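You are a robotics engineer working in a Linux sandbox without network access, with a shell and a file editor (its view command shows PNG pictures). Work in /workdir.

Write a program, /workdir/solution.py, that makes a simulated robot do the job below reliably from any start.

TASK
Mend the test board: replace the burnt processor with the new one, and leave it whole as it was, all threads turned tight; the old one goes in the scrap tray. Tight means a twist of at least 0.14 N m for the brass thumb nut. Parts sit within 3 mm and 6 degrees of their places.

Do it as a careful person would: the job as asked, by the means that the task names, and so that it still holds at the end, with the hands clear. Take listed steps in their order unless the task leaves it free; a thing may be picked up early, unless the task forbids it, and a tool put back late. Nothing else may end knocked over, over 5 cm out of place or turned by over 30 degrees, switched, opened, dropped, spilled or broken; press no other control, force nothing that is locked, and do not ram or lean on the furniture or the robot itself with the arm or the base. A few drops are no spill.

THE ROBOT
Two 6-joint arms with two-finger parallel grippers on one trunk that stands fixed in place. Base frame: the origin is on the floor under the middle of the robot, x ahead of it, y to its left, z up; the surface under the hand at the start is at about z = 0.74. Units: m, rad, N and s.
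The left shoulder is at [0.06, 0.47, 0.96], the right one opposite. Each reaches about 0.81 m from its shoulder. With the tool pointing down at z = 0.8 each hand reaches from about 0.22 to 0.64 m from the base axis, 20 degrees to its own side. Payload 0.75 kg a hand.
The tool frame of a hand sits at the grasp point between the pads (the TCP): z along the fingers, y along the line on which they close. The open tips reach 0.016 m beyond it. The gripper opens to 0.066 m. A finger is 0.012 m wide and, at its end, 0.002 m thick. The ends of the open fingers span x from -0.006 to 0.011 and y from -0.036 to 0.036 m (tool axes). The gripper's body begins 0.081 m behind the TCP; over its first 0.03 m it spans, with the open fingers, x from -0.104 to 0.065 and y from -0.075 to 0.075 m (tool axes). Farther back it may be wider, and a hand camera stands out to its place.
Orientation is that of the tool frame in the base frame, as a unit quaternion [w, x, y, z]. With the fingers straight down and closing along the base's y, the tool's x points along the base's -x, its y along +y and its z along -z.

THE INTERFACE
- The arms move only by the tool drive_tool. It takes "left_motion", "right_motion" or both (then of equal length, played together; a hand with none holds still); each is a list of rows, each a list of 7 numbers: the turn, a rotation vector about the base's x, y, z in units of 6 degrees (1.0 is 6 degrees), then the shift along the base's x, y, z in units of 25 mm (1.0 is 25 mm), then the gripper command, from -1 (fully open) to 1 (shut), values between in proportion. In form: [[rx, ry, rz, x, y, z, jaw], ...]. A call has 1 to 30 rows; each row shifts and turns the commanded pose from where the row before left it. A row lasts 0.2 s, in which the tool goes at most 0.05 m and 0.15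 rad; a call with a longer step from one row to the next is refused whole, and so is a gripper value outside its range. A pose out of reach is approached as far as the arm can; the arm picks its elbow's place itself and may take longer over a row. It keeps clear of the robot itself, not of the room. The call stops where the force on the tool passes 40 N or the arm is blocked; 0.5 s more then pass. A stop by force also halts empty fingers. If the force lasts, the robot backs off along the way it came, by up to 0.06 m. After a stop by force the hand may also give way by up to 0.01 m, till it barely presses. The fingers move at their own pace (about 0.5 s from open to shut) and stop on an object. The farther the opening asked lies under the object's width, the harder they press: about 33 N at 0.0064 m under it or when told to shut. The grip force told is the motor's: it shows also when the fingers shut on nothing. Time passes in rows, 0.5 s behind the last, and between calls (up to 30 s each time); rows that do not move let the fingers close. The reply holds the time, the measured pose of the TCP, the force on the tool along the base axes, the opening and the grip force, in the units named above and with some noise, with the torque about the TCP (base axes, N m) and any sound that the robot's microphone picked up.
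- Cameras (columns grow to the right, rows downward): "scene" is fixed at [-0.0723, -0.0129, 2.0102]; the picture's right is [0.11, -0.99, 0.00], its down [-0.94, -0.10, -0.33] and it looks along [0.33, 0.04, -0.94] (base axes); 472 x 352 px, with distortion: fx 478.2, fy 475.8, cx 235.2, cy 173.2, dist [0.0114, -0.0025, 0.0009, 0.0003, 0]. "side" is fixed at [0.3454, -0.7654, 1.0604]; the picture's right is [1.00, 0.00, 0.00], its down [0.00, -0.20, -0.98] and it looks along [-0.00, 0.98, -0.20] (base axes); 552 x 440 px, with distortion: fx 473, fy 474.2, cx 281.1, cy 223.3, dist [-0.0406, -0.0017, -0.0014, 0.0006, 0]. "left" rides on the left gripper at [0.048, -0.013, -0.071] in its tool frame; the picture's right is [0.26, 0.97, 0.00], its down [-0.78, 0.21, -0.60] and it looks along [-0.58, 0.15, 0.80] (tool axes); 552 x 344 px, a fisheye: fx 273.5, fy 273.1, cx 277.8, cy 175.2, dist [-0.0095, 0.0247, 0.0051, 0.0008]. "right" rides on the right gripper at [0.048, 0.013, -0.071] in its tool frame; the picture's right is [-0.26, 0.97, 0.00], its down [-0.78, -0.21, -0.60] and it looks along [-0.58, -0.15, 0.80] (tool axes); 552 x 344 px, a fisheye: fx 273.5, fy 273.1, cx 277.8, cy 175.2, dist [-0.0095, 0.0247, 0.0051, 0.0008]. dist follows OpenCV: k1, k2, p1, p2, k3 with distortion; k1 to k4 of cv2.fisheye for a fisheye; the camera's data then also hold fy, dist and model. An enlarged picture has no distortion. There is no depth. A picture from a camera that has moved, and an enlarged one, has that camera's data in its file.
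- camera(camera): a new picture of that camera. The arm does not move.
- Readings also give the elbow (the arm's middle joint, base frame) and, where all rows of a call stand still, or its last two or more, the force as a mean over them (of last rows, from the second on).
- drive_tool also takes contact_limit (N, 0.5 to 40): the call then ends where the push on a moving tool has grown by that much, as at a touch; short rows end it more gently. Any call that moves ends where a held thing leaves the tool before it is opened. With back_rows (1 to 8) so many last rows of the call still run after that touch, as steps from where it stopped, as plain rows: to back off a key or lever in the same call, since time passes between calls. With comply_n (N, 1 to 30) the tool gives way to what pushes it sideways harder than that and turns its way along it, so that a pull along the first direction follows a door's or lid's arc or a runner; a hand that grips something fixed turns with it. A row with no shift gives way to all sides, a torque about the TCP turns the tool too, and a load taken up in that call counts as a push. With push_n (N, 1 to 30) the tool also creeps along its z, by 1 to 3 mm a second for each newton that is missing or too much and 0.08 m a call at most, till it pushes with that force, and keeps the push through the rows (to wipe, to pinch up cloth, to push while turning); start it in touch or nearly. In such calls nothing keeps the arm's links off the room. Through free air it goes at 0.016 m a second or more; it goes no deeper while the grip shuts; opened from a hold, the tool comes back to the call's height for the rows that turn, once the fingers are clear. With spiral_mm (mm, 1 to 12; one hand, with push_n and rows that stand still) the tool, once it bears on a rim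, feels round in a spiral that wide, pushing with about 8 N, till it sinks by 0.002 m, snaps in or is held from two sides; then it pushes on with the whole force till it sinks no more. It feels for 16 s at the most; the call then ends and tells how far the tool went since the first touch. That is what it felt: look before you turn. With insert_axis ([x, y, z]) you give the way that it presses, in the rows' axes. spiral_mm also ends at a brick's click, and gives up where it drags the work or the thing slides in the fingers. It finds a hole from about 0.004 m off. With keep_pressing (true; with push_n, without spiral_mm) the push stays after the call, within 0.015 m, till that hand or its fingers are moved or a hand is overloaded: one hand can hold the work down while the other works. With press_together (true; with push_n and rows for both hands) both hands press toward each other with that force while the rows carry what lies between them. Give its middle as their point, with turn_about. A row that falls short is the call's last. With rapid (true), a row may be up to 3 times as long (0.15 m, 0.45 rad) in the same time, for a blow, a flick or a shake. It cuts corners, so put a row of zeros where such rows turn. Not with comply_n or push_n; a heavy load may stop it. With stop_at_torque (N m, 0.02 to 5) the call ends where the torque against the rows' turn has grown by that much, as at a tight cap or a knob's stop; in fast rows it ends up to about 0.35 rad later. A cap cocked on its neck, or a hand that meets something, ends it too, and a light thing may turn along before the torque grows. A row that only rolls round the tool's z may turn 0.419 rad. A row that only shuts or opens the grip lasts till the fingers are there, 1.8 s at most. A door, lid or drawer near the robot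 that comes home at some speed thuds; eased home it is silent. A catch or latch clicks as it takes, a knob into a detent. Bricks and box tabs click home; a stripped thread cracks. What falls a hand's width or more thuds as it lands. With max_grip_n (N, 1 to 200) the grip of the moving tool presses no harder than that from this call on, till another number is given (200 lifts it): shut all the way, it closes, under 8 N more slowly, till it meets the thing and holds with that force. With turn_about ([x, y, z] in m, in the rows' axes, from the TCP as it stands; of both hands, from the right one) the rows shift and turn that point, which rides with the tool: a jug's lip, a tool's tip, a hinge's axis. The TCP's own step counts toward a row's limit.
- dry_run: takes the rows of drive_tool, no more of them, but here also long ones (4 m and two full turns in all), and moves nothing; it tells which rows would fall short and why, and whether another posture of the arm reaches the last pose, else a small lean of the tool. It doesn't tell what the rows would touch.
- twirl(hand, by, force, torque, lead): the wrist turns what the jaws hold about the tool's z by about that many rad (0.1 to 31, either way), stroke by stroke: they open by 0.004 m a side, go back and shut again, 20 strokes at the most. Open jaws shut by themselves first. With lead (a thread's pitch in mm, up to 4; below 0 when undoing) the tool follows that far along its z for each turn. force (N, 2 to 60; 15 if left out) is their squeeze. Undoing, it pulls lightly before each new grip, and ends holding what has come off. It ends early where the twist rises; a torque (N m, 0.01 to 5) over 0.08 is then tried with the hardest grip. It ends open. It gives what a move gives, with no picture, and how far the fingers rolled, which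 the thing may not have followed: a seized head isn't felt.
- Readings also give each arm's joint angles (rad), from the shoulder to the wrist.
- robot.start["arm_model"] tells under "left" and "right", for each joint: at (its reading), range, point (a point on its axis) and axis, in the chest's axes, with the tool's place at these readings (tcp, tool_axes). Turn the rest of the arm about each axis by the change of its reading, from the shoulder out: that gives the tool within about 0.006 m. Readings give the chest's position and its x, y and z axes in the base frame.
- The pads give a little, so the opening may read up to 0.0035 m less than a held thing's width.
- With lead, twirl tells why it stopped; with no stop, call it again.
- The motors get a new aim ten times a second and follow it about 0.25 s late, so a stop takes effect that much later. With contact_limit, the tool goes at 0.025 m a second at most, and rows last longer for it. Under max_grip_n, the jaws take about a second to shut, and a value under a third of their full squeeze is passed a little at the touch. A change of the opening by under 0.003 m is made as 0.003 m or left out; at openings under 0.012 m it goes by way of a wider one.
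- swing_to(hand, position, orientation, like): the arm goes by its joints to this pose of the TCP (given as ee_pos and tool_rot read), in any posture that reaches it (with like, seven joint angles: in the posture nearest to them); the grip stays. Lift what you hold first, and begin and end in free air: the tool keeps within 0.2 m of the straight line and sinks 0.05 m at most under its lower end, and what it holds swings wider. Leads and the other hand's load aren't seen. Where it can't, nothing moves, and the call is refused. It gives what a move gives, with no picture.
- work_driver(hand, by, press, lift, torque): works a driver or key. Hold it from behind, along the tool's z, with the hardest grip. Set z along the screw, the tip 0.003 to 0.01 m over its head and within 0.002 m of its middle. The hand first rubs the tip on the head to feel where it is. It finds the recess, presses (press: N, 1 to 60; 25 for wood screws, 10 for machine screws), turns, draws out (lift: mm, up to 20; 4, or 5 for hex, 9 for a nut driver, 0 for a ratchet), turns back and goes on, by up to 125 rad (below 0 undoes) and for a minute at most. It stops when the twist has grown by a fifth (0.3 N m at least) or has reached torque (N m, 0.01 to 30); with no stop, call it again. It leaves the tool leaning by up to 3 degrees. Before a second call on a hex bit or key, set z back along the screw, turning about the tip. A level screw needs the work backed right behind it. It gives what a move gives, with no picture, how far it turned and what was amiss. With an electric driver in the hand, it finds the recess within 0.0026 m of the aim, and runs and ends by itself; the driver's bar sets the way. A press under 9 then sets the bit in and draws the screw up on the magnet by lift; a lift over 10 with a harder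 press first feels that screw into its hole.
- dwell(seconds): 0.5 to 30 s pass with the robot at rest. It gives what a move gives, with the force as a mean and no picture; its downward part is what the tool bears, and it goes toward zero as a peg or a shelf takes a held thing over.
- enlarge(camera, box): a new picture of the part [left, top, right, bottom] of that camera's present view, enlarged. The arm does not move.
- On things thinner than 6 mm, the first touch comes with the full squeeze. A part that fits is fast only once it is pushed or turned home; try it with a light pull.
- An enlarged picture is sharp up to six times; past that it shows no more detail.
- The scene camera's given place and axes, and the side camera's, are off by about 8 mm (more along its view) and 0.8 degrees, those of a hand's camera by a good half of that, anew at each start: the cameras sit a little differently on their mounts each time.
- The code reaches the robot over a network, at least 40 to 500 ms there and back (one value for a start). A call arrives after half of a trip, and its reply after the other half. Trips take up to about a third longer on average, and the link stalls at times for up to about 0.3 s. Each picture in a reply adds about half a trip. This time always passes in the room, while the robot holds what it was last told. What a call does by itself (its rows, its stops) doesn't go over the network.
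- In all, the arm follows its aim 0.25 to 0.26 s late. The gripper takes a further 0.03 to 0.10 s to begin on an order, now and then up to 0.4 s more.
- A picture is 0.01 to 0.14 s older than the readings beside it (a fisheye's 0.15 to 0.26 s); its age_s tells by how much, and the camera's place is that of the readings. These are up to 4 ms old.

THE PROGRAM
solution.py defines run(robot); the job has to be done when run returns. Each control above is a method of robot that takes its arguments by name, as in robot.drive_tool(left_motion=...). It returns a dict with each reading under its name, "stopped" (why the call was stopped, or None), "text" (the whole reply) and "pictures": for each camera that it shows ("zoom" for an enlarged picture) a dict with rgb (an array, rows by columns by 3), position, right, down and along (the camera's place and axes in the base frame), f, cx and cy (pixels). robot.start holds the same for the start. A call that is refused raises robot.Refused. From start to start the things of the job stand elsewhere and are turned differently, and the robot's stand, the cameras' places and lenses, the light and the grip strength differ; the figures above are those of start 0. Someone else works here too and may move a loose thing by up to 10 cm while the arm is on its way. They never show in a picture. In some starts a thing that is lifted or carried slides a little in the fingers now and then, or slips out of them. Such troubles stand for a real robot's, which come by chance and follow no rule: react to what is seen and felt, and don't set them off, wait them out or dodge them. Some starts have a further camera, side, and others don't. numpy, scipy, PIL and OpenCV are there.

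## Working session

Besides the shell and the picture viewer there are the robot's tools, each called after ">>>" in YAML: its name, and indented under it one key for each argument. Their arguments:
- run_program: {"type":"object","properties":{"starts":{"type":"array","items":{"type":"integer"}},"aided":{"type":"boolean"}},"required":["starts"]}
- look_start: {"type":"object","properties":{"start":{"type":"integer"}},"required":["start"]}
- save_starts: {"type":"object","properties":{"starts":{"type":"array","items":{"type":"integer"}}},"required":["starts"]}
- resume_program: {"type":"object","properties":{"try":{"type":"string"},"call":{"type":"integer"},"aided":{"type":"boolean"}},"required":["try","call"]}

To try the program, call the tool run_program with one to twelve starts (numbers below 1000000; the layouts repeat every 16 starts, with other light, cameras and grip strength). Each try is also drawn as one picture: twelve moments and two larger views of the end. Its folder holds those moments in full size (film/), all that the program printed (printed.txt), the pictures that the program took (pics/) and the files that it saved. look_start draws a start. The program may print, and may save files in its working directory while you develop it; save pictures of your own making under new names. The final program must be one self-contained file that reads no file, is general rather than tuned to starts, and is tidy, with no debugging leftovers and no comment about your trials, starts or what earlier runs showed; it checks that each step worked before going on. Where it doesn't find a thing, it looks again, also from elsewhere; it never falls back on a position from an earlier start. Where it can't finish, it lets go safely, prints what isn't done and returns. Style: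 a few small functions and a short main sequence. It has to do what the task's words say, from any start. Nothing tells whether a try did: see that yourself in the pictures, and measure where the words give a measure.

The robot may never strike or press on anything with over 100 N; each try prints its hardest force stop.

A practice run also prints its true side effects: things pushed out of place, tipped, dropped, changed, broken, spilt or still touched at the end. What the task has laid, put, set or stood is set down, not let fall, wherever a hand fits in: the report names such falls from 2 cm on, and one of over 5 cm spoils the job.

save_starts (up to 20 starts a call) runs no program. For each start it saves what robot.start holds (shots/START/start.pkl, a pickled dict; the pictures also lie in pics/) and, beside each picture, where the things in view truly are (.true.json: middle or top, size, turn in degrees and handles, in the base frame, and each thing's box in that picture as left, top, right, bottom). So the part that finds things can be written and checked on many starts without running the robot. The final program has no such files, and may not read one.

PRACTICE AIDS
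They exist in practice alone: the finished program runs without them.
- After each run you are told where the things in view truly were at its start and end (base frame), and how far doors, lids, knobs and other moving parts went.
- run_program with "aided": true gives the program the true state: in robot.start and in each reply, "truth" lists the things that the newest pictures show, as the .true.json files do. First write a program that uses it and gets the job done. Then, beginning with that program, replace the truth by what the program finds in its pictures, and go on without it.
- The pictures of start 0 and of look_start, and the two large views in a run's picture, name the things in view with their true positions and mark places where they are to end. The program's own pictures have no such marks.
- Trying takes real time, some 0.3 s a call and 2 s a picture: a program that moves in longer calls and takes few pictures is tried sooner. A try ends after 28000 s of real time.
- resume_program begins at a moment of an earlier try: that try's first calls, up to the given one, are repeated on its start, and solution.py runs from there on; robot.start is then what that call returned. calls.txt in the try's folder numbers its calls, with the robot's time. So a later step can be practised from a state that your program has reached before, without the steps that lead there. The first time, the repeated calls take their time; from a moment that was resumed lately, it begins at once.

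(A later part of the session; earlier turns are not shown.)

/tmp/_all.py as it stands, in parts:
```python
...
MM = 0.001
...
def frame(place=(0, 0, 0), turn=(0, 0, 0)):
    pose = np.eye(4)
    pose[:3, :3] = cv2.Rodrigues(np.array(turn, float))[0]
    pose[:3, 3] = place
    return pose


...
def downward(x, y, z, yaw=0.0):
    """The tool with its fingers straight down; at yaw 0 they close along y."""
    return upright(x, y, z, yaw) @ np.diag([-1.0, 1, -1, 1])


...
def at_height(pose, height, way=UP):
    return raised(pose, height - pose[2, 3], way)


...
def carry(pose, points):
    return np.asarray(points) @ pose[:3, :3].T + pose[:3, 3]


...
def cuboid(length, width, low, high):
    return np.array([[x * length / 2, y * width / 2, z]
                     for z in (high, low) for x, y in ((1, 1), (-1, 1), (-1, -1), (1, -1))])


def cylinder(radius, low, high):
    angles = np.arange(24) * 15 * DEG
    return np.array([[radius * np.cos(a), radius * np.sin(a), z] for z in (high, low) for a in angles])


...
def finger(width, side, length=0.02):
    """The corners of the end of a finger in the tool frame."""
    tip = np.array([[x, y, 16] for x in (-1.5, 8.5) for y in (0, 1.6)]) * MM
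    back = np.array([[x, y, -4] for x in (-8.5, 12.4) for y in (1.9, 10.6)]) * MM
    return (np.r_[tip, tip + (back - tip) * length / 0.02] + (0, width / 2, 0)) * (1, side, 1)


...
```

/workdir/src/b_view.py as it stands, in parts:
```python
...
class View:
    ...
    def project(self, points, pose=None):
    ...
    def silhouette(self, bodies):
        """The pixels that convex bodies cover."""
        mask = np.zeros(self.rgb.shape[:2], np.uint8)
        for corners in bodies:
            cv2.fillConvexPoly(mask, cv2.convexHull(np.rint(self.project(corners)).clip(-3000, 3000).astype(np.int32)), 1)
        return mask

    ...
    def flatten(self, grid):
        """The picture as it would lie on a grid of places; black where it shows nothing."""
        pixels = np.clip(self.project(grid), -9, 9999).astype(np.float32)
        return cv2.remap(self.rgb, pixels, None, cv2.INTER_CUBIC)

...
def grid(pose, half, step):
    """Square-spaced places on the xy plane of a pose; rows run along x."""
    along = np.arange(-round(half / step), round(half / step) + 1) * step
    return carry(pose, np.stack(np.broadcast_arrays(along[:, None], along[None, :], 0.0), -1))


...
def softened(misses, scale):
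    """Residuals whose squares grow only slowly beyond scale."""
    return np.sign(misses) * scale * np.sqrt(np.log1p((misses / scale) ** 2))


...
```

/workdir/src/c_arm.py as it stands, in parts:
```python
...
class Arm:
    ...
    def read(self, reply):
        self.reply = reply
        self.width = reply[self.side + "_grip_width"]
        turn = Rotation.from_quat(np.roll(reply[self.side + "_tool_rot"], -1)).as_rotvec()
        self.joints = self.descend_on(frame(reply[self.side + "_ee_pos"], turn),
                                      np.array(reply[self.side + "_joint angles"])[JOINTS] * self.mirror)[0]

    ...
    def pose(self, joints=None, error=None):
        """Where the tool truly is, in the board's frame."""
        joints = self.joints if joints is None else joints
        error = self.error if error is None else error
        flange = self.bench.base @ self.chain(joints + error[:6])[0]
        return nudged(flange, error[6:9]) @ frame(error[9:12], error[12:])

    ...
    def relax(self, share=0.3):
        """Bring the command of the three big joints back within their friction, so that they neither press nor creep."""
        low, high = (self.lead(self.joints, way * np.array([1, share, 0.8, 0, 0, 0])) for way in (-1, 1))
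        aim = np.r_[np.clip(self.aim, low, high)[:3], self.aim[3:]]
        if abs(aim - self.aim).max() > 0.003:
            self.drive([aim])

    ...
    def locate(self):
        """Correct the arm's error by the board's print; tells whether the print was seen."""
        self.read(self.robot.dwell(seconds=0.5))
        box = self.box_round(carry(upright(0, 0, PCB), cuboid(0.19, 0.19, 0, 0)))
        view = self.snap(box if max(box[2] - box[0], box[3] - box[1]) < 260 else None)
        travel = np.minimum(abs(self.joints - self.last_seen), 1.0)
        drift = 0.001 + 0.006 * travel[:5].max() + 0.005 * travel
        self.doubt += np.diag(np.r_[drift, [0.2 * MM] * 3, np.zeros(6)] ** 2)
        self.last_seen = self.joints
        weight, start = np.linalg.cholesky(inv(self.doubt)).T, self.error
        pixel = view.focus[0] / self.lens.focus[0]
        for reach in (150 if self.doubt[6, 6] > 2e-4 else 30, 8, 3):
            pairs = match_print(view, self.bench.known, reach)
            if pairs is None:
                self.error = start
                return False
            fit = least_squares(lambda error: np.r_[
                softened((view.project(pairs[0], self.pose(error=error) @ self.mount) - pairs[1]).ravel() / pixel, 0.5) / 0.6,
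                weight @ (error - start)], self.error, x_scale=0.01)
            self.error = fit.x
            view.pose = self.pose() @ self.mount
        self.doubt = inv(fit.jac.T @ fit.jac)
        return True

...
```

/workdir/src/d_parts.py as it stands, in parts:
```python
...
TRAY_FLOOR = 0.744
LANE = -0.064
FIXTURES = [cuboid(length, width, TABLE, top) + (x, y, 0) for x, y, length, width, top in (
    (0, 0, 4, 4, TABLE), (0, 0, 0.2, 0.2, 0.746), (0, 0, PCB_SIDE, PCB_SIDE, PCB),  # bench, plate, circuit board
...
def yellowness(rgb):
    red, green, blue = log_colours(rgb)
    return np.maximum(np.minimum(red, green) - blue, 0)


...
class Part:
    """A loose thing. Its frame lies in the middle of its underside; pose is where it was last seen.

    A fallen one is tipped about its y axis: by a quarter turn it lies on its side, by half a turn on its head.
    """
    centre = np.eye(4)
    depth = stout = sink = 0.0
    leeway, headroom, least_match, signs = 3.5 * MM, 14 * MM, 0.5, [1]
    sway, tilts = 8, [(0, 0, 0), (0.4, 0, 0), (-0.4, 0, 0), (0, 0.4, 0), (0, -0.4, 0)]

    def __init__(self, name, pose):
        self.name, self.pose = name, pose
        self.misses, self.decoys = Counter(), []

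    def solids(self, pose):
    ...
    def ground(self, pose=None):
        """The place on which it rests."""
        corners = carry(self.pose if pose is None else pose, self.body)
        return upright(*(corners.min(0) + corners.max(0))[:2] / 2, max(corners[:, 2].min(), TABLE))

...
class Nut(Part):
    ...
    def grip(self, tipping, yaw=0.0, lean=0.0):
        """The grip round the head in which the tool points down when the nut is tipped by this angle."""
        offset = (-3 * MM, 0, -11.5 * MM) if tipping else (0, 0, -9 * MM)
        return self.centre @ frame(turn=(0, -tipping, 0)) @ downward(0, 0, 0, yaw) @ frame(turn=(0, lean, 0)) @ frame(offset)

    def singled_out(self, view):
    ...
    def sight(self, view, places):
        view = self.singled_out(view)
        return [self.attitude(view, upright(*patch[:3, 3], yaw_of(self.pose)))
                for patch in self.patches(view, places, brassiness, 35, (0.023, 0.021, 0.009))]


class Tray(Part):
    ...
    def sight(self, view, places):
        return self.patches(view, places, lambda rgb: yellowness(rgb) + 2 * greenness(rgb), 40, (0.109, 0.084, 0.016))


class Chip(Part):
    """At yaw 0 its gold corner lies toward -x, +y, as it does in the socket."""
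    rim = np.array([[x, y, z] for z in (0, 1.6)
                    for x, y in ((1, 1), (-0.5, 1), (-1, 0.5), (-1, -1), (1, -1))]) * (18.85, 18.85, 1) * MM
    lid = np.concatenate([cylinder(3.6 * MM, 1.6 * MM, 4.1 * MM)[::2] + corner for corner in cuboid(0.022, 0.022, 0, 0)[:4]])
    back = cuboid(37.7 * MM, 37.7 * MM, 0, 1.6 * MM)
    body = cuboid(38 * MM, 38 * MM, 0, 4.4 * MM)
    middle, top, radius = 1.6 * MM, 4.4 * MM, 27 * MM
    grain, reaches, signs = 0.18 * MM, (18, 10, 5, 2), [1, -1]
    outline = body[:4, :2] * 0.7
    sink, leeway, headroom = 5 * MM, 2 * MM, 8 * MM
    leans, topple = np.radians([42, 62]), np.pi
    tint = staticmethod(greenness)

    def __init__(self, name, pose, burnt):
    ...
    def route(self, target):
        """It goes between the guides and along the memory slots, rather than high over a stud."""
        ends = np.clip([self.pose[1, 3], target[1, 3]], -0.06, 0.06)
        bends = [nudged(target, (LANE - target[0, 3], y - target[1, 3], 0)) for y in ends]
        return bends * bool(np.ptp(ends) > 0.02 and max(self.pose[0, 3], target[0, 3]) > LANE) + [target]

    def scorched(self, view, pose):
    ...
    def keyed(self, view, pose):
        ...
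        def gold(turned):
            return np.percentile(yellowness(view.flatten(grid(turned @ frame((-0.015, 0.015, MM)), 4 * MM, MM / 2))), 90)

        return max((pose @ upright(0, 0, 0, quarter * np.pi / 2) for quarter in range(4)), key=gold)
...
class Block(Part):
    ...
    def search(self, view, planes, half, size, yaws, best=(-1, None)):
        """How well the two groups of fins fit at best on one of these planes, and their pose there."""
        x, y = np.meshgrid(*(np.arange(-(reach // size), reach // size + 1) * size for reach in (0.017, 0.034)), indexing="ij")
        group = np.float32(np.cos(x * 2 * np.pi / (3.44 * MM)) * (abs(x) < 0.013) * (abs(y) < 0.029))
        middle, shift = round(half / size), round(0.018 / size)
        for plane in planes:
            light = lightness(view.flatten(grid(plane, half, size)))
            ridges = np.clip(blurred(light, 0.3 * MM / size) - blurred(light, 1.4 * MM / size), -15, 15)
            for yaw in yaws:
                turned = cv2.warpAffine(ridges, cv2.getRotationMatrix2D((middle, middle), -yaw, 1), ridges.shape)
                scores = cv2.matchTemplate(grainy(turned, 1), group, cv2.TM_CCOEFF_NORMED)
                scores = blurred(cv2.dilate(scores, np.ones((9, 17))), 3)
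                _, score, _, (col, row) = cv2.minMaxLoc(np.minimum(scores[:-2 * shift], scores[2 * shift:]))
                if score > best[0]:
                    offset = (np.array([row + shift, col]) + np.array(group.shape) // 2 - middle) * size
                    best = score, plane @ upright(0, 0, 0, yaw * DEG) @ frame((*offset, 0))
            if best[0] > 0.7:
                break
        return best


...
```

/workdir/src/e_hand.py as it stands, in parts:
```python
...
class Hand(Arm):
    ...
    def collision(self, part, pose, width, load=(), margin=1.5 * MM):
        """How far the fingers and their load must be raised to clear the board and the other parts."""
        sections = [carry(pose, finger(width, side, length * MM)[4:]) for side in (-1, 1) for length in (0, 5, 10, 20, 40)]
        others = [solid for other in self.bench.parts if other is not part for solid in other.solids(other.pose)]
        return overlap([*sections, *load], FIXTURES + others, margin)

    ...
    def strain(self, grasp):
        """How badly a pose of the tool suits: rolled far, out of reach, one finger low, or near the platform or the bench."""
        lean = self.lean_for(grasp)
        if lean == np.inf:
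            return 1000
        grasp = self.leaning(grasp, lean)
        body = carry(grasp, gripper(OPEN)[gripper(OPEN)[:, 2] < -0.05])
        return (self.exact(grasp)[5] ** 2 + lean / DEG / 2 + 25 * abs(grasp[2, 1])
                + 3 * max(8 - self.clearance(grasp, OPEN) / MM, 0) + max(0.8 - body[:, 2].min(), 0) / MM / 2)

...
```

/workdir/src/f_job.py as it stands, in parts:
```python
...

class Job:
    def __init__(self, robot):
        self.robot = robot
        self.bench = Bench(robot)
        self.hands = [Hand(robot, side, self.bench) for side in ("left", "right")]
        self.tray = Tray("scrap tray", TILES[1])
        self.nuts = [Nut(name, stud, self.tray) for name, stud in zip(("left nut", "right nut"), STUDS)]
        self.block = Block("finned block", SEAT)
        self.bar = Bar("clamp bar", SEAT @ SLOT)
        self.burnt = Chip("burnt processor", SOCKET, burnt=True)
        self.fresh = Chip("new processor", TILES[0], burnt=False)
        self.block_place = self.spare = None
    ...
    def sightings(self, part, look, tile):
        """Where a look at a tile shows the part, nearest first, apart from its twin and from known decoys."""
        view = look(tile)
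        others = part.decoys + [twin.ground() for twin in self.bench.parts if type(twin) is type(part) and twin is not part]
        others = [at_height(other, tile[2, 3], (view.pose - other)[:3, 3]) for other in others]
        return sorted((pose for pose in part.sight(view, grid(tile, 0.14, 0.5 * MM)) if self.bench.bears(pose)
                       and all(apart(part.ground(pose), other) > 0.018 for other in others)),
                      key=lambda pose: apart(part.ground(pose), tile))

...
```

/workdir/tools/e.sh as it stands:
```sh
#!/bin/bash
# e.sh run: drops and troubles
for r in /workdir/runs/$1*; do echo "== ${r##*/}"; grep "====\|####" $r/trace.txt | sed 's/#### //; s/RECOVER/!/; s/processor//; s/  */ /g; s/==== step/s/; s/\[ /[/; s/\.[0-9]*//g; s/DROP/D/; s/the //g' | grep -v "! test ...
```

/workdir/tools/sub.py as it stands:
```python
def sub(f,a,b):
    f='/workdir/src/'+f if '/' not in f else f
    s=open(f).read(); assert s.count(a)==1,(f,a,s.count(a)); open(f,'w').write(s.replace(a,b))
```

```bash
cd /workdir && python3 - <<'E'
exec(open('/workdir/tools/sub.py').read())
sub('b_view.py','''            cv2.fillConvexPoly(mask, cv2.convexHull(np.rint(self.project(corners)).clip(-3000, 3000).astype(np.int32)), 1)
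''','''            pixels = np.rint(self.project(corners)).clip(-3000, 3000).astype(np.int32)
            cv2.fillConvexPoly(mask, cv2.convexHull(pixels), 1)
''')
sub('c_arm.py','''"""Bring the command of the three big joints back within their friction, so that they neither press nor creep."""''','''"""Bring the command of the three big joints back within their friction, so they neither press nor creep."""''')
sub('c_arm.py','''        pixel = view.focus[0] / self.lens.focus[0]
        for reach in''','''        pixel = view.focus[0] / self.lens.focus[0]

        def misses(error):
            offsets = view.project(pairs[0], self.pose(error=error) @ self.mount) - pairs[1]
            return np.r_[softened(offsets.ravel() / pixel, 0.5) / 0.6, weight @ (error - start)]

        for reach in''')
sub('c_arm.py','''            fit = least_squares(lambda error: np.r_[
                softened((view.project(pairs[0], self.pose(error=error) @ self.mount) - pairs[1]).ravel() / pixel, 0.5) / 0.6,
                weight @ (error - start)], self.error, x_scale=0.01)
''','''            fit = least_squares(misses, self.error, x_scale=0.01)
''')
sub('d_parts.py','''        return self.centre @ frame(turn=(0, -tipping, 0)) @ downward(0, 0, 0, yaw) @ frame(turn=(0, lean, 0)) @ frame(offset)
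''','''        middle = self.centre @ frame(turn=(0, -tipping, 0)) @ downward(0, 0, 0, yaw)
        return middle @ frame(turn=(0, lean, 0)) @ frame(offset)
''')
sub('d_parts.py','''    lid = np.concatenate([cylinder(3.6 * MM, 1.6 * MM, 4.1 * MM)[::2] + corner for corner in cuboid(0.022, 0.022, 0, 0)[:4]])
''','''    lid = np.concatenate([cylinder(3.6 * MM, 1.6 * MM, 4.1 * MM)[::2] + corner
                          for corner in cuboid(22 * MM, 22 * MM, 0, 0)[:4]])
''')
sub('d_parts.py','''            return np.percentile(yellowness(view.flatten(grid(turned @ frame((-0.015, 0.015, MM)), 4 * MM, MM / 2))), 90)
''','''            corner = grid(turned @ frame((-0.015, 0.015, MM)), 4 * MM, MM / 2)
            return np.percentile(yellowness(view.flatten(corner)), 90)
''')
sub('d_parts.py','''        x, y = np.meshgrid(*(np.arange(-(reach // size), reach // size + 1) * size for reach in (0.017, 0.034)), indexing="ij")
''','''        across, along = (np.arange(-(reach // size), reach // size + 1) * size for reach in (0.017, 0.034))
        x, y = np.meshgrid(across, along, indexing="ij")
''')
sub('e_hand.py','''        sections = [carry(pose, finger(width, side, length * MM)[4:]) for side in (-1, 1) for length in (0, 5, 10, 20, 40)]
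''','''        sections = [carry(pose, finger(width, side, length * MM)[4:])
                    for side in (-1, 1) for length in (0, 5, 10, 20, 40)]
''')
sub('e_hand.py','''"""How badly a pose of the tool suits: rolled far, out of reach, one finger low, or near the platform or the bench."""''','''"""How badly a pose of the tool suits: rolled far, out of reach, one finger low, near platform or bench."""''')
sub('f_job.py','''        others = part.decoys + [twin.ground() for twin in self.bench.parts if type(twin) is type(part) and twin is not part]
        others = [at_height(other, tile[2, 3], (view.pose - other)[:3, 3]) for other in others]
''','''        twins = [twin.ground() for twin in self.bench.parts if type(twin) is type(part) and twin is not part]
        others = [at_height(other, tile[2, 3], (view.pose - other)[:3, 3]) for other in twins + part.decoys]
''')
sub('d_parts.py','''        return bends * bool(np.ptp(ends) > 0.02 and max(self.pose[0, 3], target[0, 3]) > LANE) + [target]
''','''        passes_stud = np.ptp(ends) > 0.02 and max(self.pose[0, 3], target[0, 3]) > LANE
        return [*bends, target] if passes_stud else [target]
''')
sub('d_parts.py','''LANE = -0.064
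''','''LANE = -0.064  # the x at which the processors pass the studs
''')
sub('d_parts.py','''    A fallen one is tipped about its y axis: by a quarter turn it lies on its side, by half a turn on its head.
    """''','''    A fallen one is tipped about its y axis: by a quarter turn it lies on its side, by half a turn on its head.
    To be seen, each kind gives sight(), and faces whose outlines are fitted to its tint, at a grain per pixel.
    To be taken, it gives grips (the tool's poses in its frame), its width there, and the opening to come with.
    """''')
sub('f_job.py','''class Job:
    def __init__''','''class Job:
    """The steps of the repair. Each begins by looking where its part is, so that it can be tried again."""

    def __init__''')
E
tools/build.sh && awk 'length>120{print FILENAME":"FNR": "$0}' src/[a-f]*.py; tools/build.sh exp/full.py
```

```text
(no output)
```

>>> run_program:
  starts: [256,257,258,259,260,261,262,263,264,265,266,267]
  aided: true

```text
start 256: the program ran to its end; ended at 1389 s after 1128 calls; force stops 0; side effects: none; picture: runs/077_start256/film.png
truly, at the start (base frame, m): new processor middle [0.267, 0.008, 0.755], turned -86.0 degrees; finned aluminium block middle [0.412, 0.112, 0.78], turned -90.0 degrees; black clamp bar middle [0.412, 0.112, 0.773], turned -90.0 degrees; brass thumb nut middle [0.412, 0.172, 0.788], turned -90.0 degrees; brass thumb nut middle [0.412, 0.052, 0.788], turned -90.0 degrees; rig scrap top [0.437, -0.088, 0.744], turned -90.0 degrees; scrap tray middle [0.437, -0.088, 0.751], turned -90.0 degrees; pink chip rest middle [0.267, 0.008, 0.746], turned -86.0 degrees; disk caddy middle [0.387, -0.263, 0.745], turned -87.0 degrees; black blower middle [0.267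, -0.265, 0.745], turned -98.0 degrees; pink chip rest middle [0.262, 0.317, 0.746], turned -90.0 degrees; copper heat pipe middle [0.497, -0.358, 0.753], turned -90.0 degrees; test board leaflet middle [0.689, 0.059, 0.873], turned -72.0 degrees; pink cooler rest middle [0.497, -0.36, 0.748], turned -90.0 degrees; swab tube middle [0.315, 0.507, 0.781], turned -90.0 degrees; blue main board middle [0.327, -0.41, 0.748], turned -88.0 degrees
truly, at the end (base frame, m): new processor middle [0.412, 0.112, 0.761], turned -90.0 degrees; finned aluminium block middle [0.412, 0.112, 0.78], turned -90.0 degrees; black clamp bar middle [0.412, 0.111, 0.773], turned -90.0 degrees; brass thumb nut middle [0.412, 0.172, 0.788], turned -46.0 degrees; brass thumb nut middle [0.412, 0.052, 0.789], turned -13.0 degrees; burnt processor middle [0.43, -0.098, 0.746], turned -90.0 degrees; rig scrap top [0.437, -0.088, 0.744], turned -90.0 degrees; swab tube middle [0.315, 0.507, 0.781], turned -90.0 degrees; yellow dusting brush middle [0.315, 0.62, 0.785], turned -90.0 degrees; green swab lid middle [0.315, 0.563, 0.748], turned -90.0 degrees; blue main board middle [0.327, -0.41, 0.748], turned -88.0 degrees; orange spray cap middle [0.315, 0.675, 0.752], turned -90.0 degrees; blue spray bottle middle [0.315, 0.735, 0.793], turned -90.0 degrees; pink chip rest middle [0.262, 0.317, 0.746], turned -90.0 degrees; black blower middle [0.267, -0.265, 0.745], turned -98.0 degrees; pink cooler rest middle [0.497, -0.36, 0.748], turned -90.0 degrees
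DONE

start 257: the program ran to its end; ended at 1384 s after 1184 calls; force stops 1, the hardest at 40 N; side effects: none; picture: runs/077_start257/film.png
truly, at the start (base frame, m): new processor middle [0.31, 0.062, 0.755], turned -91.0 degrees; finned aluminium block middle [0.412, 0.212, 0.78], turned -90.0 degrees; black clamp bar middle [0.412, 0.212, 0.773], turned -90.0 degrees; brass thumb nut middle [0.412, 0.272, 0.788], turned -90.0 degrees; brass thumb nut middle [0.412, 0.152, 0.788], turned -90.0 degrees; rig scrap top [0.424, 0.036, 0.744], turned 24.0 degrees; pink chip rest middle [0.31, 0.062, 0.746], turned -91.0 degrees; scrap tray middle [0.424, 0.036, 0.751], turned 24.0 degrees; black blower middle [0.267, -0.165, 0.745], turned -98.0 degrees; disk caddy middle [0.387, -0.163, 0.745], turned -87.0 degrees; pink chip rest middle [0.262, 0.417, 0.746], turned -90.0 degrees; swab tube middle [0.315, 0.607, 0.781], turned -90.0 degrees; test board leaflet middle [0.655, 0.116, 0.873], turned -88.0 degrees; copper heat pipe middle [0.497, -0.258, 0.753], turned -90.0 degrees; green swab lid middle [0.315, 0.663, 0.748], turned -90.0 degrees; blue main board middle [0.327, -0.31, 0.748], turned -88.0 degrees
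truly, at the end (base frame, m): new processor middle [0.412, 0.212, 0.761], turned -90.0 degrees; finned aluminium block middle [0.412, 0.212, 0.78], turned -90.0 degrees; black clamp bar middle [0.413, 0.212, 0.774], turned -90.0 degrees; brass thumb nut middle [0.412, 0.272, 0.789], turned -73.0 degrees; brass thumb nut middle [0.412, 0.152, 0.788], turned -75.0 degrees; burnt processor middle [0.414, 0.042, 0.746], turned -64.0 degrees; rig scrap top [0.424, 0.036, 0.744], turned 24.0 degrees; swab tube middle [0.315, 0.607, 0.781], turned -90.0 degrees; pink chip rest middle [0.262, 0.417, 0.746], turned -90.0 degrees; green swab lid middle [0.315, 0.663, 0.748], turned -90.0 degrees; yellow dusting brush middle [0.315, 0.72, 0.785], turned -90.0 degrees; blue main board middle [0.327, -0.31, 0.748], turned -88.0 degrees; orange spray cap middle [0.315, 0.775, 0.752], turned -90.0 degrees; blue spray bottle middle [0.315, 0.835, 0.793], turned -90.0 degrees; white cleaning caddy middle [0.5, 0.74, 0.754], turned -90.0 degrees; right lid hinge middle [0.597, -0.365, 0.766], turned -85.0 degrees
DONE

start 258: the program ran to its end; ended at 1275 s after 1122 calls; force stops 0; side effects: none; picture: runs/077_start258/film.png
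truly, at the start (base frame, m): new processor middle [0.342, 0.041, 0.755], turned -93.0 degrees; finned aluminium block middle [0.462, 0.212, 0.78], turned -90.0 degrees; black clamp bar middle [0.462, 0.212, 0.773], turned -90.0 degrees; brass thumb nut middle [0.462, 0.272, 0.788], turned -90.0 degrees; brass thumb nut middle [0.462, 0.152, 0.788], turned -90.0 degrees; rig scrap top [0.487, 0.012, 0.744], turned -90.0 degrees; pink chip rest middle [0.342, 0.041, 0.746], turned -93.0 degrees; scrap tray middle [0.487, 0.012, 0.751], turned -90.0 degrees; black blower middle [0.317, -0.165, 0.745], turned -98.0 degrees; disk caddy middle [0.437, -0.163, 0.745], turned -87.0 degrees; pink chip rest middle [0.312, 0.417, 0.746], turned -90.0 degrees; copper heat pipe middle [0.547, -0.258, 0.753], turned -90.0 degrees; blue main board middle [0.377, -0.31, 0.748], turned -88.0 degrees; pink cooler rest middle [0.547, -0.26, 0.748], turned -90.0 degrees; test board leaflet middle [0.69, 0.195, 0.873], turned -91.0 degrees; swab tube middle [0.365, 0.607, 0.781], turned -90.0 degrees
truly, at the end (base frame, m): new processor middle [0.462, 0.212, 0.761], turned -90.0 degrees; finned aluminium block middle [0.462, 0.212, 0.78], turned -90.0 degrees; black clamp bar middle [0.463, 0.212, 0.773], turned -90.0 degrees; brass thumb nut middle [0.462, 0.272, 0.789], turned -20.0 degrees; brass thumb nut middle [0.462, 0.152, 0.788], turned -158.0 degrees; burnt processor middle [0.483, 0.018, 0.746], turned -91.0 degrees; rig scrap top [0.487, 0.012, 0.744], turned -90.0 degrees; swab tube middle [0.365, 0.607, 0.781], turned -90.0 degrees; pink chip rest middle [0.312, 0.417, 0.746], turned -90.0 degrees; yellow dusting brush middle [0.365, 0.72, 0.785], turned -90.0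 degrees; blue main board middle [0.377, -0.31, 0.748], turned -88.0 degrees; orange spray cap middle [0.365, 0.775, 0.752], turned -90.0 degrees; blue spray bottle middle [0.365, 0.835, 0.793], turned -90.0 degrees; black blower middle [0.317, -0.165, 0.745], turned -98.0 degrees
DONE

start 259: the program ran to its end; ended at 2353 s after 1476 calls; force stops 0; side effects: none; picture: runs/077_start259/film.png
truly, at the start (base frame, m): new processor middle [0.273, -0.03, 0.755], turned -61.0 degrees; finned aluminium block middle [0.412, 0.112, 0.78], turned -90.0 degrees; black clamp bar middle [0.412, 0.112, 0.773], turned -90.0 degrees; brass thumb nut middle [0.412, 0.172, 0.788], turned -90.0 degrees; brass thumb nut middle [0.412, 0.052, 0.788], turned -90.0 degrees; rig scrap top [0.437, -0.088, 0.744], turned -90.0 degrees; pink chip rest middle [0.273, -0.03, 0.746], turned -61.0 degrees; scrap tray middle [0.437, -0.088, 0.751], turned -90.0 degrees; disk caddy middle [0.387, -0.263, 0.745], turned -87.0 degrees; black blower middle [0.267, -0.265, 0.745], turned -98.0 degrees; pink chip rest middle [0.262, 0.317, 0.746], turned -90.0 degrees; test board leaflet middle [0.627, 0.028, 0.873], turned -91.0 degrees; copper heat pipe middle [0.497, -0.358, 0.753], turned -90.0 degrees; swab tube middle [0.315, 0.507, 0.781], turned -90.0 degrees; pink cooler rest middle [0.497, -0.36, 0.748], turned -90.0 degrees; blue main board middle [0.327, -0.41, 0.748], turned -88.0 degrees
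truly, at the end (base frame, m): new processor middle [0.412, 0.112, 0.761], turned -90.0 degrees; finned aluminium block middle [0.412, 0.112, 0.78], turned -90.0 degrees; black clamp bar middle [0.413, 0.111, 0.773], turned -90.0 degrees; brass thumb nut middle [0.412, 0.172, 0.789], turned -115.0 degrees; brass thumb nut middle [0.412, 0.052, 0.788], turned -170.0 degrees; burnt processor middle [0.431, -0.081, 0.746], turned -90.0 degrees; rig scrap top [0.437, -0.089, 0.744], turned -90.0 degrees; swab tube middle [0.315, 0.507, 0.781], turned -90.0 degrees; yellow dusting brush middle [0.315, 0.62, 0.785], turned -90.0 degrees; green swab lid middle [0.315, 0.563, 0.748], turned -90.0 degrees; blue main board middle [0.327, -0.41, 0.748], turned -88.0 degrees; orange spray cap middle [0.315, 0.675, 0.752], turned -90.0 degrees; blue spray bottle middle [0.315, 0.735, 0.793], turned -90.0 degrees; pink chip rest middle [0.262, 0.317, 0.746], turned -90.0 degrees; pink cooler rest middle [0.497, -0.36, 0.748], turned -90.0 degrees; white cleaning caddy middle [0.5, 0.64, 0.754], turned -90.0 degrees
DONE

start 260: the program ran to its end; ended at 1281 s after 1108 calls; force stops 0; side effects: none; picture: runs/077_start260/film.png
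truly, at the start (base frame, m): new processor middle [0.299, -0.094, 0.755], turned -99.0 degrees; finned aluminium block middle [0.412, 0.112, 0.78], turned -90.0 degrees; black clamp bar middle [0.412, 0.112, 0.773], turned -90.0 degrees; brass thumb nut middle [0.412, 0.172, 0.788], turned -90.0 degrees; brass thumb nut middle [0.412, 0.052, 0.788], turned -90.0 degrees; rig scrap top [0.417, -0.092, 0.744], turned 161.0 degrees; pink chip rest middle [0.299, -0.094, 0.746], turned -99.0 degrees; scrap tray middle [0.417, -0.092, 0.751], turned 161.0 degrees; disk caddy middle [0.387, -0.263, 0.745], turned -87.0 degrees; black blower middle [0.267, -0.265, 0.745], turned -98.0 degrees; pink chip rest middle [0.262, 0.317, 0.746], turned -90.0 degrees; copper heat pipe middle [0.497, -0.358, 0.753], turned -90.0 degrees; swab tube middle [0.315, 0.507, 0.781], turned -90.0 degrees; test board leaflet middle [0.714, 0.01, 0.873], turned -84.0 degrees; pink cooler rest middle [0.497, -0.36, 0.748], turned -90.0 degrees; blue main board middle [0.327, -0.41, 0.748], turned -88.0 degrees
truly, at the end (base frame, m): new processor middle [0.412, 0.112, 0.761], turned -90.0 degrees; finned aluminium block middle [0.412, 0.112, 0.78], turned -90.0 degrees; black clamp bar middle [0.413, 0.111, 0.774], turned -90.0 degrees; brass thumb nut middle [0.412, 0.172, 0.789], turned 34.0 degrees; brass thumb nut middle [0.412, 0.052, 0.788], turned -120.0 degrees; burnt processor middle [0.413, -0.085, 0.746], turned -109.0 degrees; rig scrap top [0.417, -0.092, 0.744], turned 161.0 degrees; swab tube middle [0.315, 0.507, 0.781], turned -90.0 degrees; yellow dusting brush middle [0.315, 0.62, 0.785], turned -90.0 degrees; green swab lid middle [0.315, 0.563, 0.748], turned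 -90.0 degrees; blue main board middle [0.327, -0.41, 0.748], turned -88.0 degrees; orange spray cap middle [0.315, 0.675, 0.752], turned -90.0 degrees; blue spray bottle middle [0.315, 0.735, 0.793], turned -90.0 degrees; pink chip rest middle [0.262, 0.317, 0.746], turned -90.0 degrees; black blower middle [0.267, -0.265, 0.745], turned -98.0 degrees; pink cooler rest middle [0.497, -0.36, 0.748], turned -90.0 degrees
DONE

start 261: the program ran to its end; ended at 1244 s after 1055 calls; force stops 0; side effects: none; picture: runs/077_start261/film.png
truly, at the start (base frame, m): new processor middle [0.303, -0.056, 0.755], turned -69.0 degrees; finned aluminium block middle [0.412, 0.112, 0.78], turned -90.0 degrees; black clamp bar middle [0.412, 0.112, 0.773], turned -90.0 degrees; brass thumb nut middle [0.412, 0.172, 0.788], turned -90.0 degrees; brass thumb nut middle [0.412, 0.052, 0.788], turned -90.0 degrees; rig scrap top [0.408, -0.061, 0.744], turned -83.0 degrees; pink chip rest middle [0.303, -0.056, 0.746], turned -69.0 degrees; scrap tray middle [0.408, -0.061, 0.751], turned -83.0 degrees; pink chip rest middle [0.262, 0.317, 0.746], turned -90.0 degrees; disk caddy middle [0.387, -0.263, 0.745], turned -87.0 degrees; black blower middle [0.267, -0.265, 0.745], turned -98.0 degrees; test board leaflet middle [0.65, 0.011, 0.873], turned -104.0 degrees; swab tube middle [0.315, 0.507, 0.781], turned -90.0 degrees; copper heat pipe middle [0.497, -0.358, 0.753], turned -90.0 degrees; pink cooler rest middle [0.497, -0.36, 0.748], turned -90.0 degrees; blue main board middle [0.327, -0.41, 0.748], turned -88.0 degrees
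truly, at the end (base frame, m): new processor middle [0.412, 0.112, 0.761], turned -90.0 degrees; finned aluminium block middle [0.412, 0.112, 0.78], turned -90.0 degrees; black clamp bar middle [0.413, 0.111, 0.774], turned -90.0 degrees; brass thumb nut middle [0.412, 0.172, 0.789], turned 40.0 degrees; brass thumb nut middle [0.412, 0.052, 0.788], turned -76.0 degrees; burnt processor middle [0.403, -0.054, 0.746], turned -84.0 degrees; rig scrap top [0.408, -0.061, 0.744], turned -83.0 degrees; swab tube middle [0.315, 0.507, 0.781], turned -90.0 degrees; yellow dusting brush middle [0.315, 0.62, 0.785], turned -90.0 degrees; green swab lid middle [0.315, 0.563, 0.748], turned -90.0 degrees; blue main board middle [0.327, -0.41, 0.748], turned -88.0 degrees; orange spray cap middle [0.315, 0.675, 0.752], turned -90.0 degrees; blue spray bottle middle [0.315, 0.735, 0.793], turned -90.0 degrees; pink chip rest middle [0.262, 0.317, 0.746], turned -90.0 degrees; pink cooler rest middle [0.497, -0.36, 0.748], turned -90.0 degrees; black blower middle [0.267, -0.265, 0.745], turned -98.0 degrees
DONE

start 262: the program ran to its end; ended at 1258 s after 832 calls; force stops 0; side effects: rig nut a on the floor; picture: runs/077_start262/film.png
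truly, at the start (base frame, m): new processor middle [0.311, -0.234, 0.755], turned -104.0 degrees; finned aluminium block middle [0.462, -0.038, 0.78], turned -90.0 degrees; black clamp bar middle [0.462, -0.038, 0.773], turned -90.0 degrees; brass thumb nut middle [0.462, 0.022, 0.788], turned -90.0 degrees; brass thumb nut middle [0.462, -0.098, 0.788], turned -90.0 degrees; rig scrap top [0.457, -0.213, 0.744], turned -103.0 degrees; pink chip rest middle [0.312, 0.167, 0.746], turned -90.0 degrees; pink chip rest middle [0.311, -0.234, 0.746], turned -104.0 degrees; scrap tray middle [0.457, -0.213, 0.751], turned -103.0 degrees; black blower middle [0.317, -0.415, 0.745], turned -98.0 degrees; disk caddy middle [0.437, -0.413, 0.745], turned -87.0 degrees; copper heat pipe middle [0.547, -0.508, 0.753], turned -90.0 degrees; swab tube middle [0.365, 0.357, 0.781], turned -90.0 degrees; blue main board middle [0.377, -0.56, 0.748], turned -88.0 degrees; pink cooler rest middle [0.547, -0.51, 0.748], turned -90.0 degrees; test board leaflet middle [0.742, -0.147, 0.873], turned -92.0 degrees
truly, at the end (base frame, m): new processor middle [0.311, -0.234, 0.755], turned -104.0 degrees; finned aluminium block middle [0.462, -0.038, 0.78], turned -90.0 degrees; black clamp bar middle [0.462, -0.038, 0.774], turned -90.0 degrees; brass thumb nut middle [0.92, 0.323, 0.011], turned 28.0 degrees; brass thumb nut middle [0.462, -0.098, 0.788], turned -90.0 degrees; rig scrap top [0.457, -0.213, 0.744], turned -103.0 degrees; disk caddy middle [0.437, -0.413, 0.745], turned -87.0 degrees; copper heat pipe middle [0.547, -0.508, 0.753], turned -90.0 degrees; pink cooler rest middle [0.547, -0.51, 0.748], turned -90.0 degrees; black blower middle [0.317, -0.415, 0.745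], turned -98.0 degrees; yellow dusting brush middle [0.365, 0.47, 0.785], turned -90.0 degrees; blue main board middle [0.377, -0.56, 0.748], turned -88.0 degrees; blue spray bottle middle [0.365, 0.585, 0.793], turned -90.0 degrees; orange spray cap middle [0.365, 0.525, 0.752], turned -90.0 degrees; swab tube middle [0.365, 0.357, 0.781], turned -90.0 degrees; green swab lid middle [0.365, 0.413, 0.748], turned -90.0 degrees
FAILED at 1

start 263: the program ran to its end; ended at 1571 s after 1173 calls; force stops 0; side effects: none; picture: runs/077_start263/film.png
truly, at the start (base frame, m): new processor middle [0.284, 0.05, 0.755], turned -80.0 degrees; finned aluminium block middle [0.462, 0.162, 0.78], turned -90.0 degrees; black clamp bar middle [0.462, 0.162, 0.773], turned -90.0 degrees; brass thumb nut middle [0.462, 0.222, 0.788], turned -90.0 degrees; brass thumb nut middle [0.462, 0.102, 0.788], turned -90.0 degrees; rig scrap top [0.471, -0.03, 0.744], turned -80.0 degrees; scrap tray middle [0.471, -0.03, 0.751], turned -80.0 degrees; pink chip rest middle [0.284, 0.05, 0.746], turned -80.0 degrees; black blower middle [0.317, -0.215, 0.745], turned -98.0 degrees; pink chip rest middle [0.312, 0.367, 0.746], turned -90.0 degrees; disk caddy middle [0.437, -0.213, 0.745], turned -87.0 degrees; swab tube middle [0.365, 0.557, 0.781], turned -90.0 degrees; copper heat pipe middle [0.547, -0.308, 0.753], turned -90.0 degrees; blue main board middle [0.377, -0.36, 0.748], turned -88.0 degrees; pink cooler rest middle [0.547, -0.31, 0.748], turned -90.0 degrees; green swab lid middle [0.365, 0.613, 0.748], turned -90.0 degrees
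truly, at the end (base frame, m): new processor middle [0.462, 0.162, 0.761], turned -90.0 degrees; finned aluminium block middle [0.462, 0.162, 0.78], turned -90.0 degrees; black clamp bar middle [0.463, 0.161, 0.773], turned -90.0 degrees; brass thumb nut middle [0.462, 0.222, 0.789], turned 27.0 degrees; brass thumb nut middle [0.462, 0.102, 0.788], turned 170.0 degrees; burnt processor middle [0.463, -0.024, 0.746], turned -80.0 degrees; rig scrap top [0.471, -0.03, 0.744], turned -81.0 degrees; swab tube middle [0.365, 0.557, 0.781], turned -90.0 degrees; yellow dusting brush middle [0.365, 0.67, 0.785], turned -90.0 degrees; green swab lid middle [0.365, 0.613, 0.748], turned -90.0 degrees; pink chip rest middle [0.312, 0.367, 0.746], turned -90.0 degrees; blue main board middle [0.377, -0.36, 0.748], turned -88.0 degrees; orange spray cap middle [0.365, 0.725, 0.752], turned -90.0 degrees; blue spray bottle middle [0.365, 0.785, 0.793], turned -90.0 degrees; black blower middle [0.317, -0.215, 0.745], turned -98.0 degrees; pink cooler rest middle [0.547, -0.31, 0.748], turned -90.0 degrees
DONE

start 264: the program ran to its end; ended at 1229 s after 1067 calls; force stops 0; side effects: none; picture: runs/077_start264/film.png
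truly, at the start (base frame, m): new processor middle [0.294, 0.01, 0.755], turned -100.0 degrees; finned aluminium block middle [0.412, 0.162, 0.78], turned -90.0 degrees; black clamp bar middle [0.412, 0.162, 0.773], turned -90.0 degrees; brass thumb nut middle [0.412, 0.222, 0.788], turned -90.0 degrees; brass thumb nut middle [0.412, 0.102, 0.788], turned -90.0 degrees; rig scrap top [0.437, -0.038, 0.744], turned -90.0 degrees; pink chip rest middle [0.294, 0.01, 0.746], turned -100.0 degrees; scrap tray middle [0.437, -0.038, 0.751], turned -90.0 degrees; disk caddy middle [0.387, -0.213, 0.745], turned -87.0 degrees; black blower middle [0.267, -0.215, 0.745], turned -98.0 degrees; pink chip rest middle [0.262, 0.367, 0.746], turned -90.0 degrees; swab tube middle [0.315, 0.557, 0.781], turned -90.0 degrees; copper heat pipe middle [0.497, -0.308, 0.753], turned -90.0 degrees; pink cooler rest middle [0.497, -0.31, 0.748], turned -90.0 degrees; blue main board middle [0.327, -0.36, 0.748], turned -88.0 degrees; green swab lid middle [0.315, 0.613, 0.748], turned -90.0 degrees
truly, at the end (base frame, m): new processor middle [0.412, 0.162, 0.761], turned -90.0 degrees; finned aluminium block middle [0.411, 0.162, 0.78], turned -90.0 degrees; black clamp bar middle [0.411, 0.162, 0.773], turned -90.0 degrees; brass thumb nut middle [0.412, 0.222, 0.788], turned -67.0 degrees; brass thumb nut middle [0.412, 0.102, 0.789], turned -79.0 degrees; burnt processor middle [0.431, -0.031, 0.746], turned -90.0 degrees; rig scrap top [0.437, -0.038, 0.744], turned -90.0 degrees; swab tube middle [0.315, 0.557, 0.781], turned -90.0 degrees; yellow dusting brush middle [0.315, 0.67, 0.785], turned -90.0 degrees; green swab lid middle [0.315, 0.613, 0.748], turned -90.0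 degrees; pink chip rest middle [0.262, 0.367, 0.746], turned -90.0 degrees; blue main board middle [0.327, -0.36, 0.748], turned -88.0 degrees; orange spray cap middle [0.315, 0.725, 0.752], turned -90.0 degrees; blue spray bottle middle [0.315, 0.785, 0.793], turned -90.0 degrees; pink cooler rest middle [0.497, -0.31, 0.748], turned -90.0 degrees; white cleaning caddy middle [0.5, 0.69, 0.754], turned -90.0 degrees
DONE

start 265: the program ran to its end; ended at 1153 s after 1077 calls; force stops 0; side effects: none; picture: runs/077_start265/film.png
truly, at the start (base frame, m): new processor middle [0.297, -0.039, 0.755], turned -92.0 degrees; finned aluminium block middle [0.412, 0.112, 0.78], turned -90.0 degrees; black clamp bar middle [0.412, 0.112, 0.773], turned -90.0 degrees; brass thumb nut middle [0.412, 0.172, 0.788], turned -90.0 degrees; brass thumb nut middle [0.412, 0.052, 0.788], turned -90.0 degrees; rig scrap top [0.424, -0.088, 0.744], turned -56.0 degrees; pink chip rest middle [0.297, -0.039, 0.746], turned -92.0 degrees; scrap tray middle [0.424, -0.088, 0.751], turned -56.0 degrees; pink chip rest middle [0.262, 0.317, 0.746], turned -90.0 degrees; black blower middle [0.267, -0.265, 0.745], turned -98.0 degrees; disk caddy middle [0.387, -0.263, 0.745], turned -87.0 degrees; copper heat pipe middle [0.497, -0.358, 0.753], turned -90.0 degrees; swab tube middle [0.315, 0.507, 0.781], turned -90.0 degrees; test board leaflet middle [0.679, 0.023, 0.873], turned -96.0 degrees
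truly, at the end (base frame, m): new processor middle [0.412, 0.112, 0.761], turned -90.0 degrees; finned aluminium block middle [0.412, 0.112, 0.78], turned -90.0 degrees; black clamp bar middle [0.413, 0.112, 0.774], turned -90.0 degrees; brass thumb nut middle [0.412, 0.172, 0.789], turned 79.0 degrees; brass thumb nut middle [0.412, 0.052, 0.788], turned -116.0 degrees; burnt processor middle [0.418, -0.078, 0.746], turned -58.0 degrees; rig scrap top [0.424, -0.088, 0.744], turned -56.0 degrees; swab tube middle [0.315, 0.507, 0.781], turned -90.0 degrees; yellow dusting brush middle [0.315, 0.62, 0.785], turned -90.0 degrees; green swab lid middle [0.315, 0.563, 0.748], turned -90.0 degrees; blue main board middle [0.327, -0.41, 0.748], turned -88.0 degrees; orange spray cap middle [0.315, 0.675, 0.752], turned -90.0 degrees; blue spray bottle middle [0.315, 0.735, 0.793], turned -90.0 degrees; pink chip rest middle [0.262, 0.317, 0.746], turned -90.0 degrees; pink cooler rest middle [0.497, -0.36, 0.748], turned -90.0 degrees; black blower middle [0.267, -0.265, 0.745], turned -98.0 degrees
DONE

start 266: the program ran to its end; ended at 1359 s after 1201 calls; force stops 0; side effects: none; picture: runs/077_start266/film.png
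truly, at the start (base frame, m): new processor middle [0.315, -0.034, 0.755], turned -96.0 degrees; finned aluminium block middle [0.462, 0.062, 0.78], turned -90.0 degrees; black clamp bar middle [0.462, 0.062, 0.773], turned -90.0 degrees; brass thumb nut middle [0.462, 0.122, 0.788], turned -90.0 degrees; brass thumb nut middle [0.462, 0.002, 0.788], turned -90.0 degrees; rig scrap top [0.487, -0.138, 0.744], turned -90.0 degrees; pink chip rest middle [0.315, -0.034, 0.746], turned -96.0 degrees; scrap tray middle [0.487, -0.138, 0.751], turned -90.0 degrees; black blower middle [0.317, -0.315, 0.745], turned -98.0 degrees; disk caddy middle [0.437, -0.313, 0.745], turned -87.0 degrees; pink chip rest middle [0.312, 0.267, 0.746], turned -90.0 degrees; copper heat pipe middle [0.547, -0.408, 0.753], turned -90.0 degrees; swab tube middle [0.365, 0.457, 0.781], turned -90.0 degrees; blue main board middle [0.377, -0.46, 0.748], turned -88.0 degrees; pink cooler rest middle [0.547, -0.41, 0.748], turned -90.0 degrees
truly, at the end (base frame, m): new processor middle [0.462, 0.062, 0.761], turned -90.0 degrees; finned aluminium block middle [0.462, 0.062, 0.78], turned -90.0 degrees; black clamp bar middle [0.463, 0.061, 0.773], turned -90.0 degrees; brass thumb nut middle [0.462, 0.122, 0.789], turned 25.0 degrees; brass thumb nut middle [0.462, 0.002, 0.788], turned 73.0 degrees; burnt processor middle [0.478, -0.146, 0.746], turned -90.0 degrees; rig scrap top [0.487, -0.138, 0.744], turned -90.0 degrees; yellow dusting brush middle [0.365, 0.57, 0.785], turned -90.0 degrees; swab tube middle [0.365, 0.457, 0.781], turned -90.0 degrees; green swab lid middle [0.365, 0.513, 0.748], turned -90.0 degrees; orange spray cap middle [0.365, 0.625, 0.752], turned -90.0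 degrees; blue main board middle [0.377, -0.46, 0.748], turned -88.0 degrees; blue spray bottle middle [0.365, 0.685, 0.793], turned -90.0 degrees; black blower middle [0.317, -0.315, 0.745], turned -98.0 degrees; pink chip rest middle [0.312, 0.267, 0.746], turned -90.0 degrees; disk caddy middle [0.437, -0.313, 0.745], turned -87.0 degrees
DONE

start 267: the program ran to its end; ended at 1831 s after 1554 calls; force stops 0; side effects: none; picture: runs/077_start267/film.png
truly, at the start (base frame, m): new processor middle [0.302, 0.016, 0.755], turned -81.0 degrees; finned aluminium block middle [0.462, 0.062, 0.78], turned -90.0 degrees; black clamp bar middle [0.462, 0.062, 0.773], turned -90.0 degrees; brass thumb nut middle [0.462, 0.122, 0.788], turned -90.0 degrees; brass thumb nut middle [0.462, 0.002, 0.788], turned -90.0 degrees; rig scrap top [0.487, -0.138, 0.744], turned -90.0 degrees; pink chip rest middle [0.312, 0.267, 0.746], turned -90.0 degrees; pink chip rest middle [0.302, 0.016, 0.746], turned -81.0 degrees; swab tube middle [0.365, 0.457, 0.781], turned -90.0 degrees; black blower middle [0.317, -0.315, 0.745], turned -98.0 degrees; scrap tray middle [0.487, -0.138, 0.751], turned -90.0 degrees; disk caddy middle [0.437, -0.313, 0.745], turned -87.0 degrees; green swab lid middle [0.365, 0.513, 0.748], turned -90.0 degrees; yellow dusting brush middle [0.365, 0.57, 0.785], turned -90.0 degrees
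truly, at the end (base frame, m): new processor middle [0.462, 0.062, 0.761], turned -90.0 degrees; finned aluminium block middle [0.462, 0.062, 0.78], turned -90.0 degrees; black clamp bar middle [0.463, 0.062, 0.774], turned -90.0 degrees; brass thumb nut middle [0.462, 0.122, 0.789], turned 79.0 degrees; brass thumb nut middle [0.462, 0.002, 0.788], turned 16.0 degrees; burnt processor middle [0.478, -0.144, 0.746], turned -90.0 degrees; rig scrap top [0.487, -0.138, 0.744], turned -90.0 degrees; yellow dusting brush middle [0.365, 0.57, 0.785], turned -90.0 degrees; swab tube middle [0.365, 0.457, 0.781], turned -90.0 degrees; green swab lid middle [0.365, 0.513, 0.748], turned -90.0 degrees; orange spray cap middle [0.365, 0.625, 0.752], turned -90.0 degrees; blue main board middle [0.377, -0.46, 0.748], turned -88.0 degrees; blue spray bottle middle [0.365, 0.685, 0.793], turned -90.0 degrees; black blower middle [0.317, -0.315, 0.745], turned -98.0 degrees; disk caddy middle [0.437, -0.313, 0.745], turned -87.0 degrees; pink chip rest middle [0.312, 0.267, 0.746], turned -90.0 degrees
DONE
```

```bash
cd /workdir; tools/e.sh 077 110 | cut -c1-140 | grep -v '^$'
```

```text
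== 077_start256
== 077_start257
s7 643 ! stopped in row 11 (left hand): force on tool passed its limit at 40 N (readings are from
== 077_start258
== 077_start259
s2 317 ! right nut is not as it should be
s7 594 ! left nut is not as it should be
== 077_start260
== 077_start261
== 077_start262
s1 177 ! left nut is not as it should be
s1 270 ! left nut is nowhere to be seen++++++++
== 077_start263
s2 305 ! right nut is not as it should be
== 077_start264
== 077_start265
s3 363 ! stopped in row 5 (left hand): held thing left tool; commanded pose is now measured o
== 077_start266
== 077_start267
s2 333 ! something is in way at right nut
s8 998 ! right nut does not catch its thread+
```

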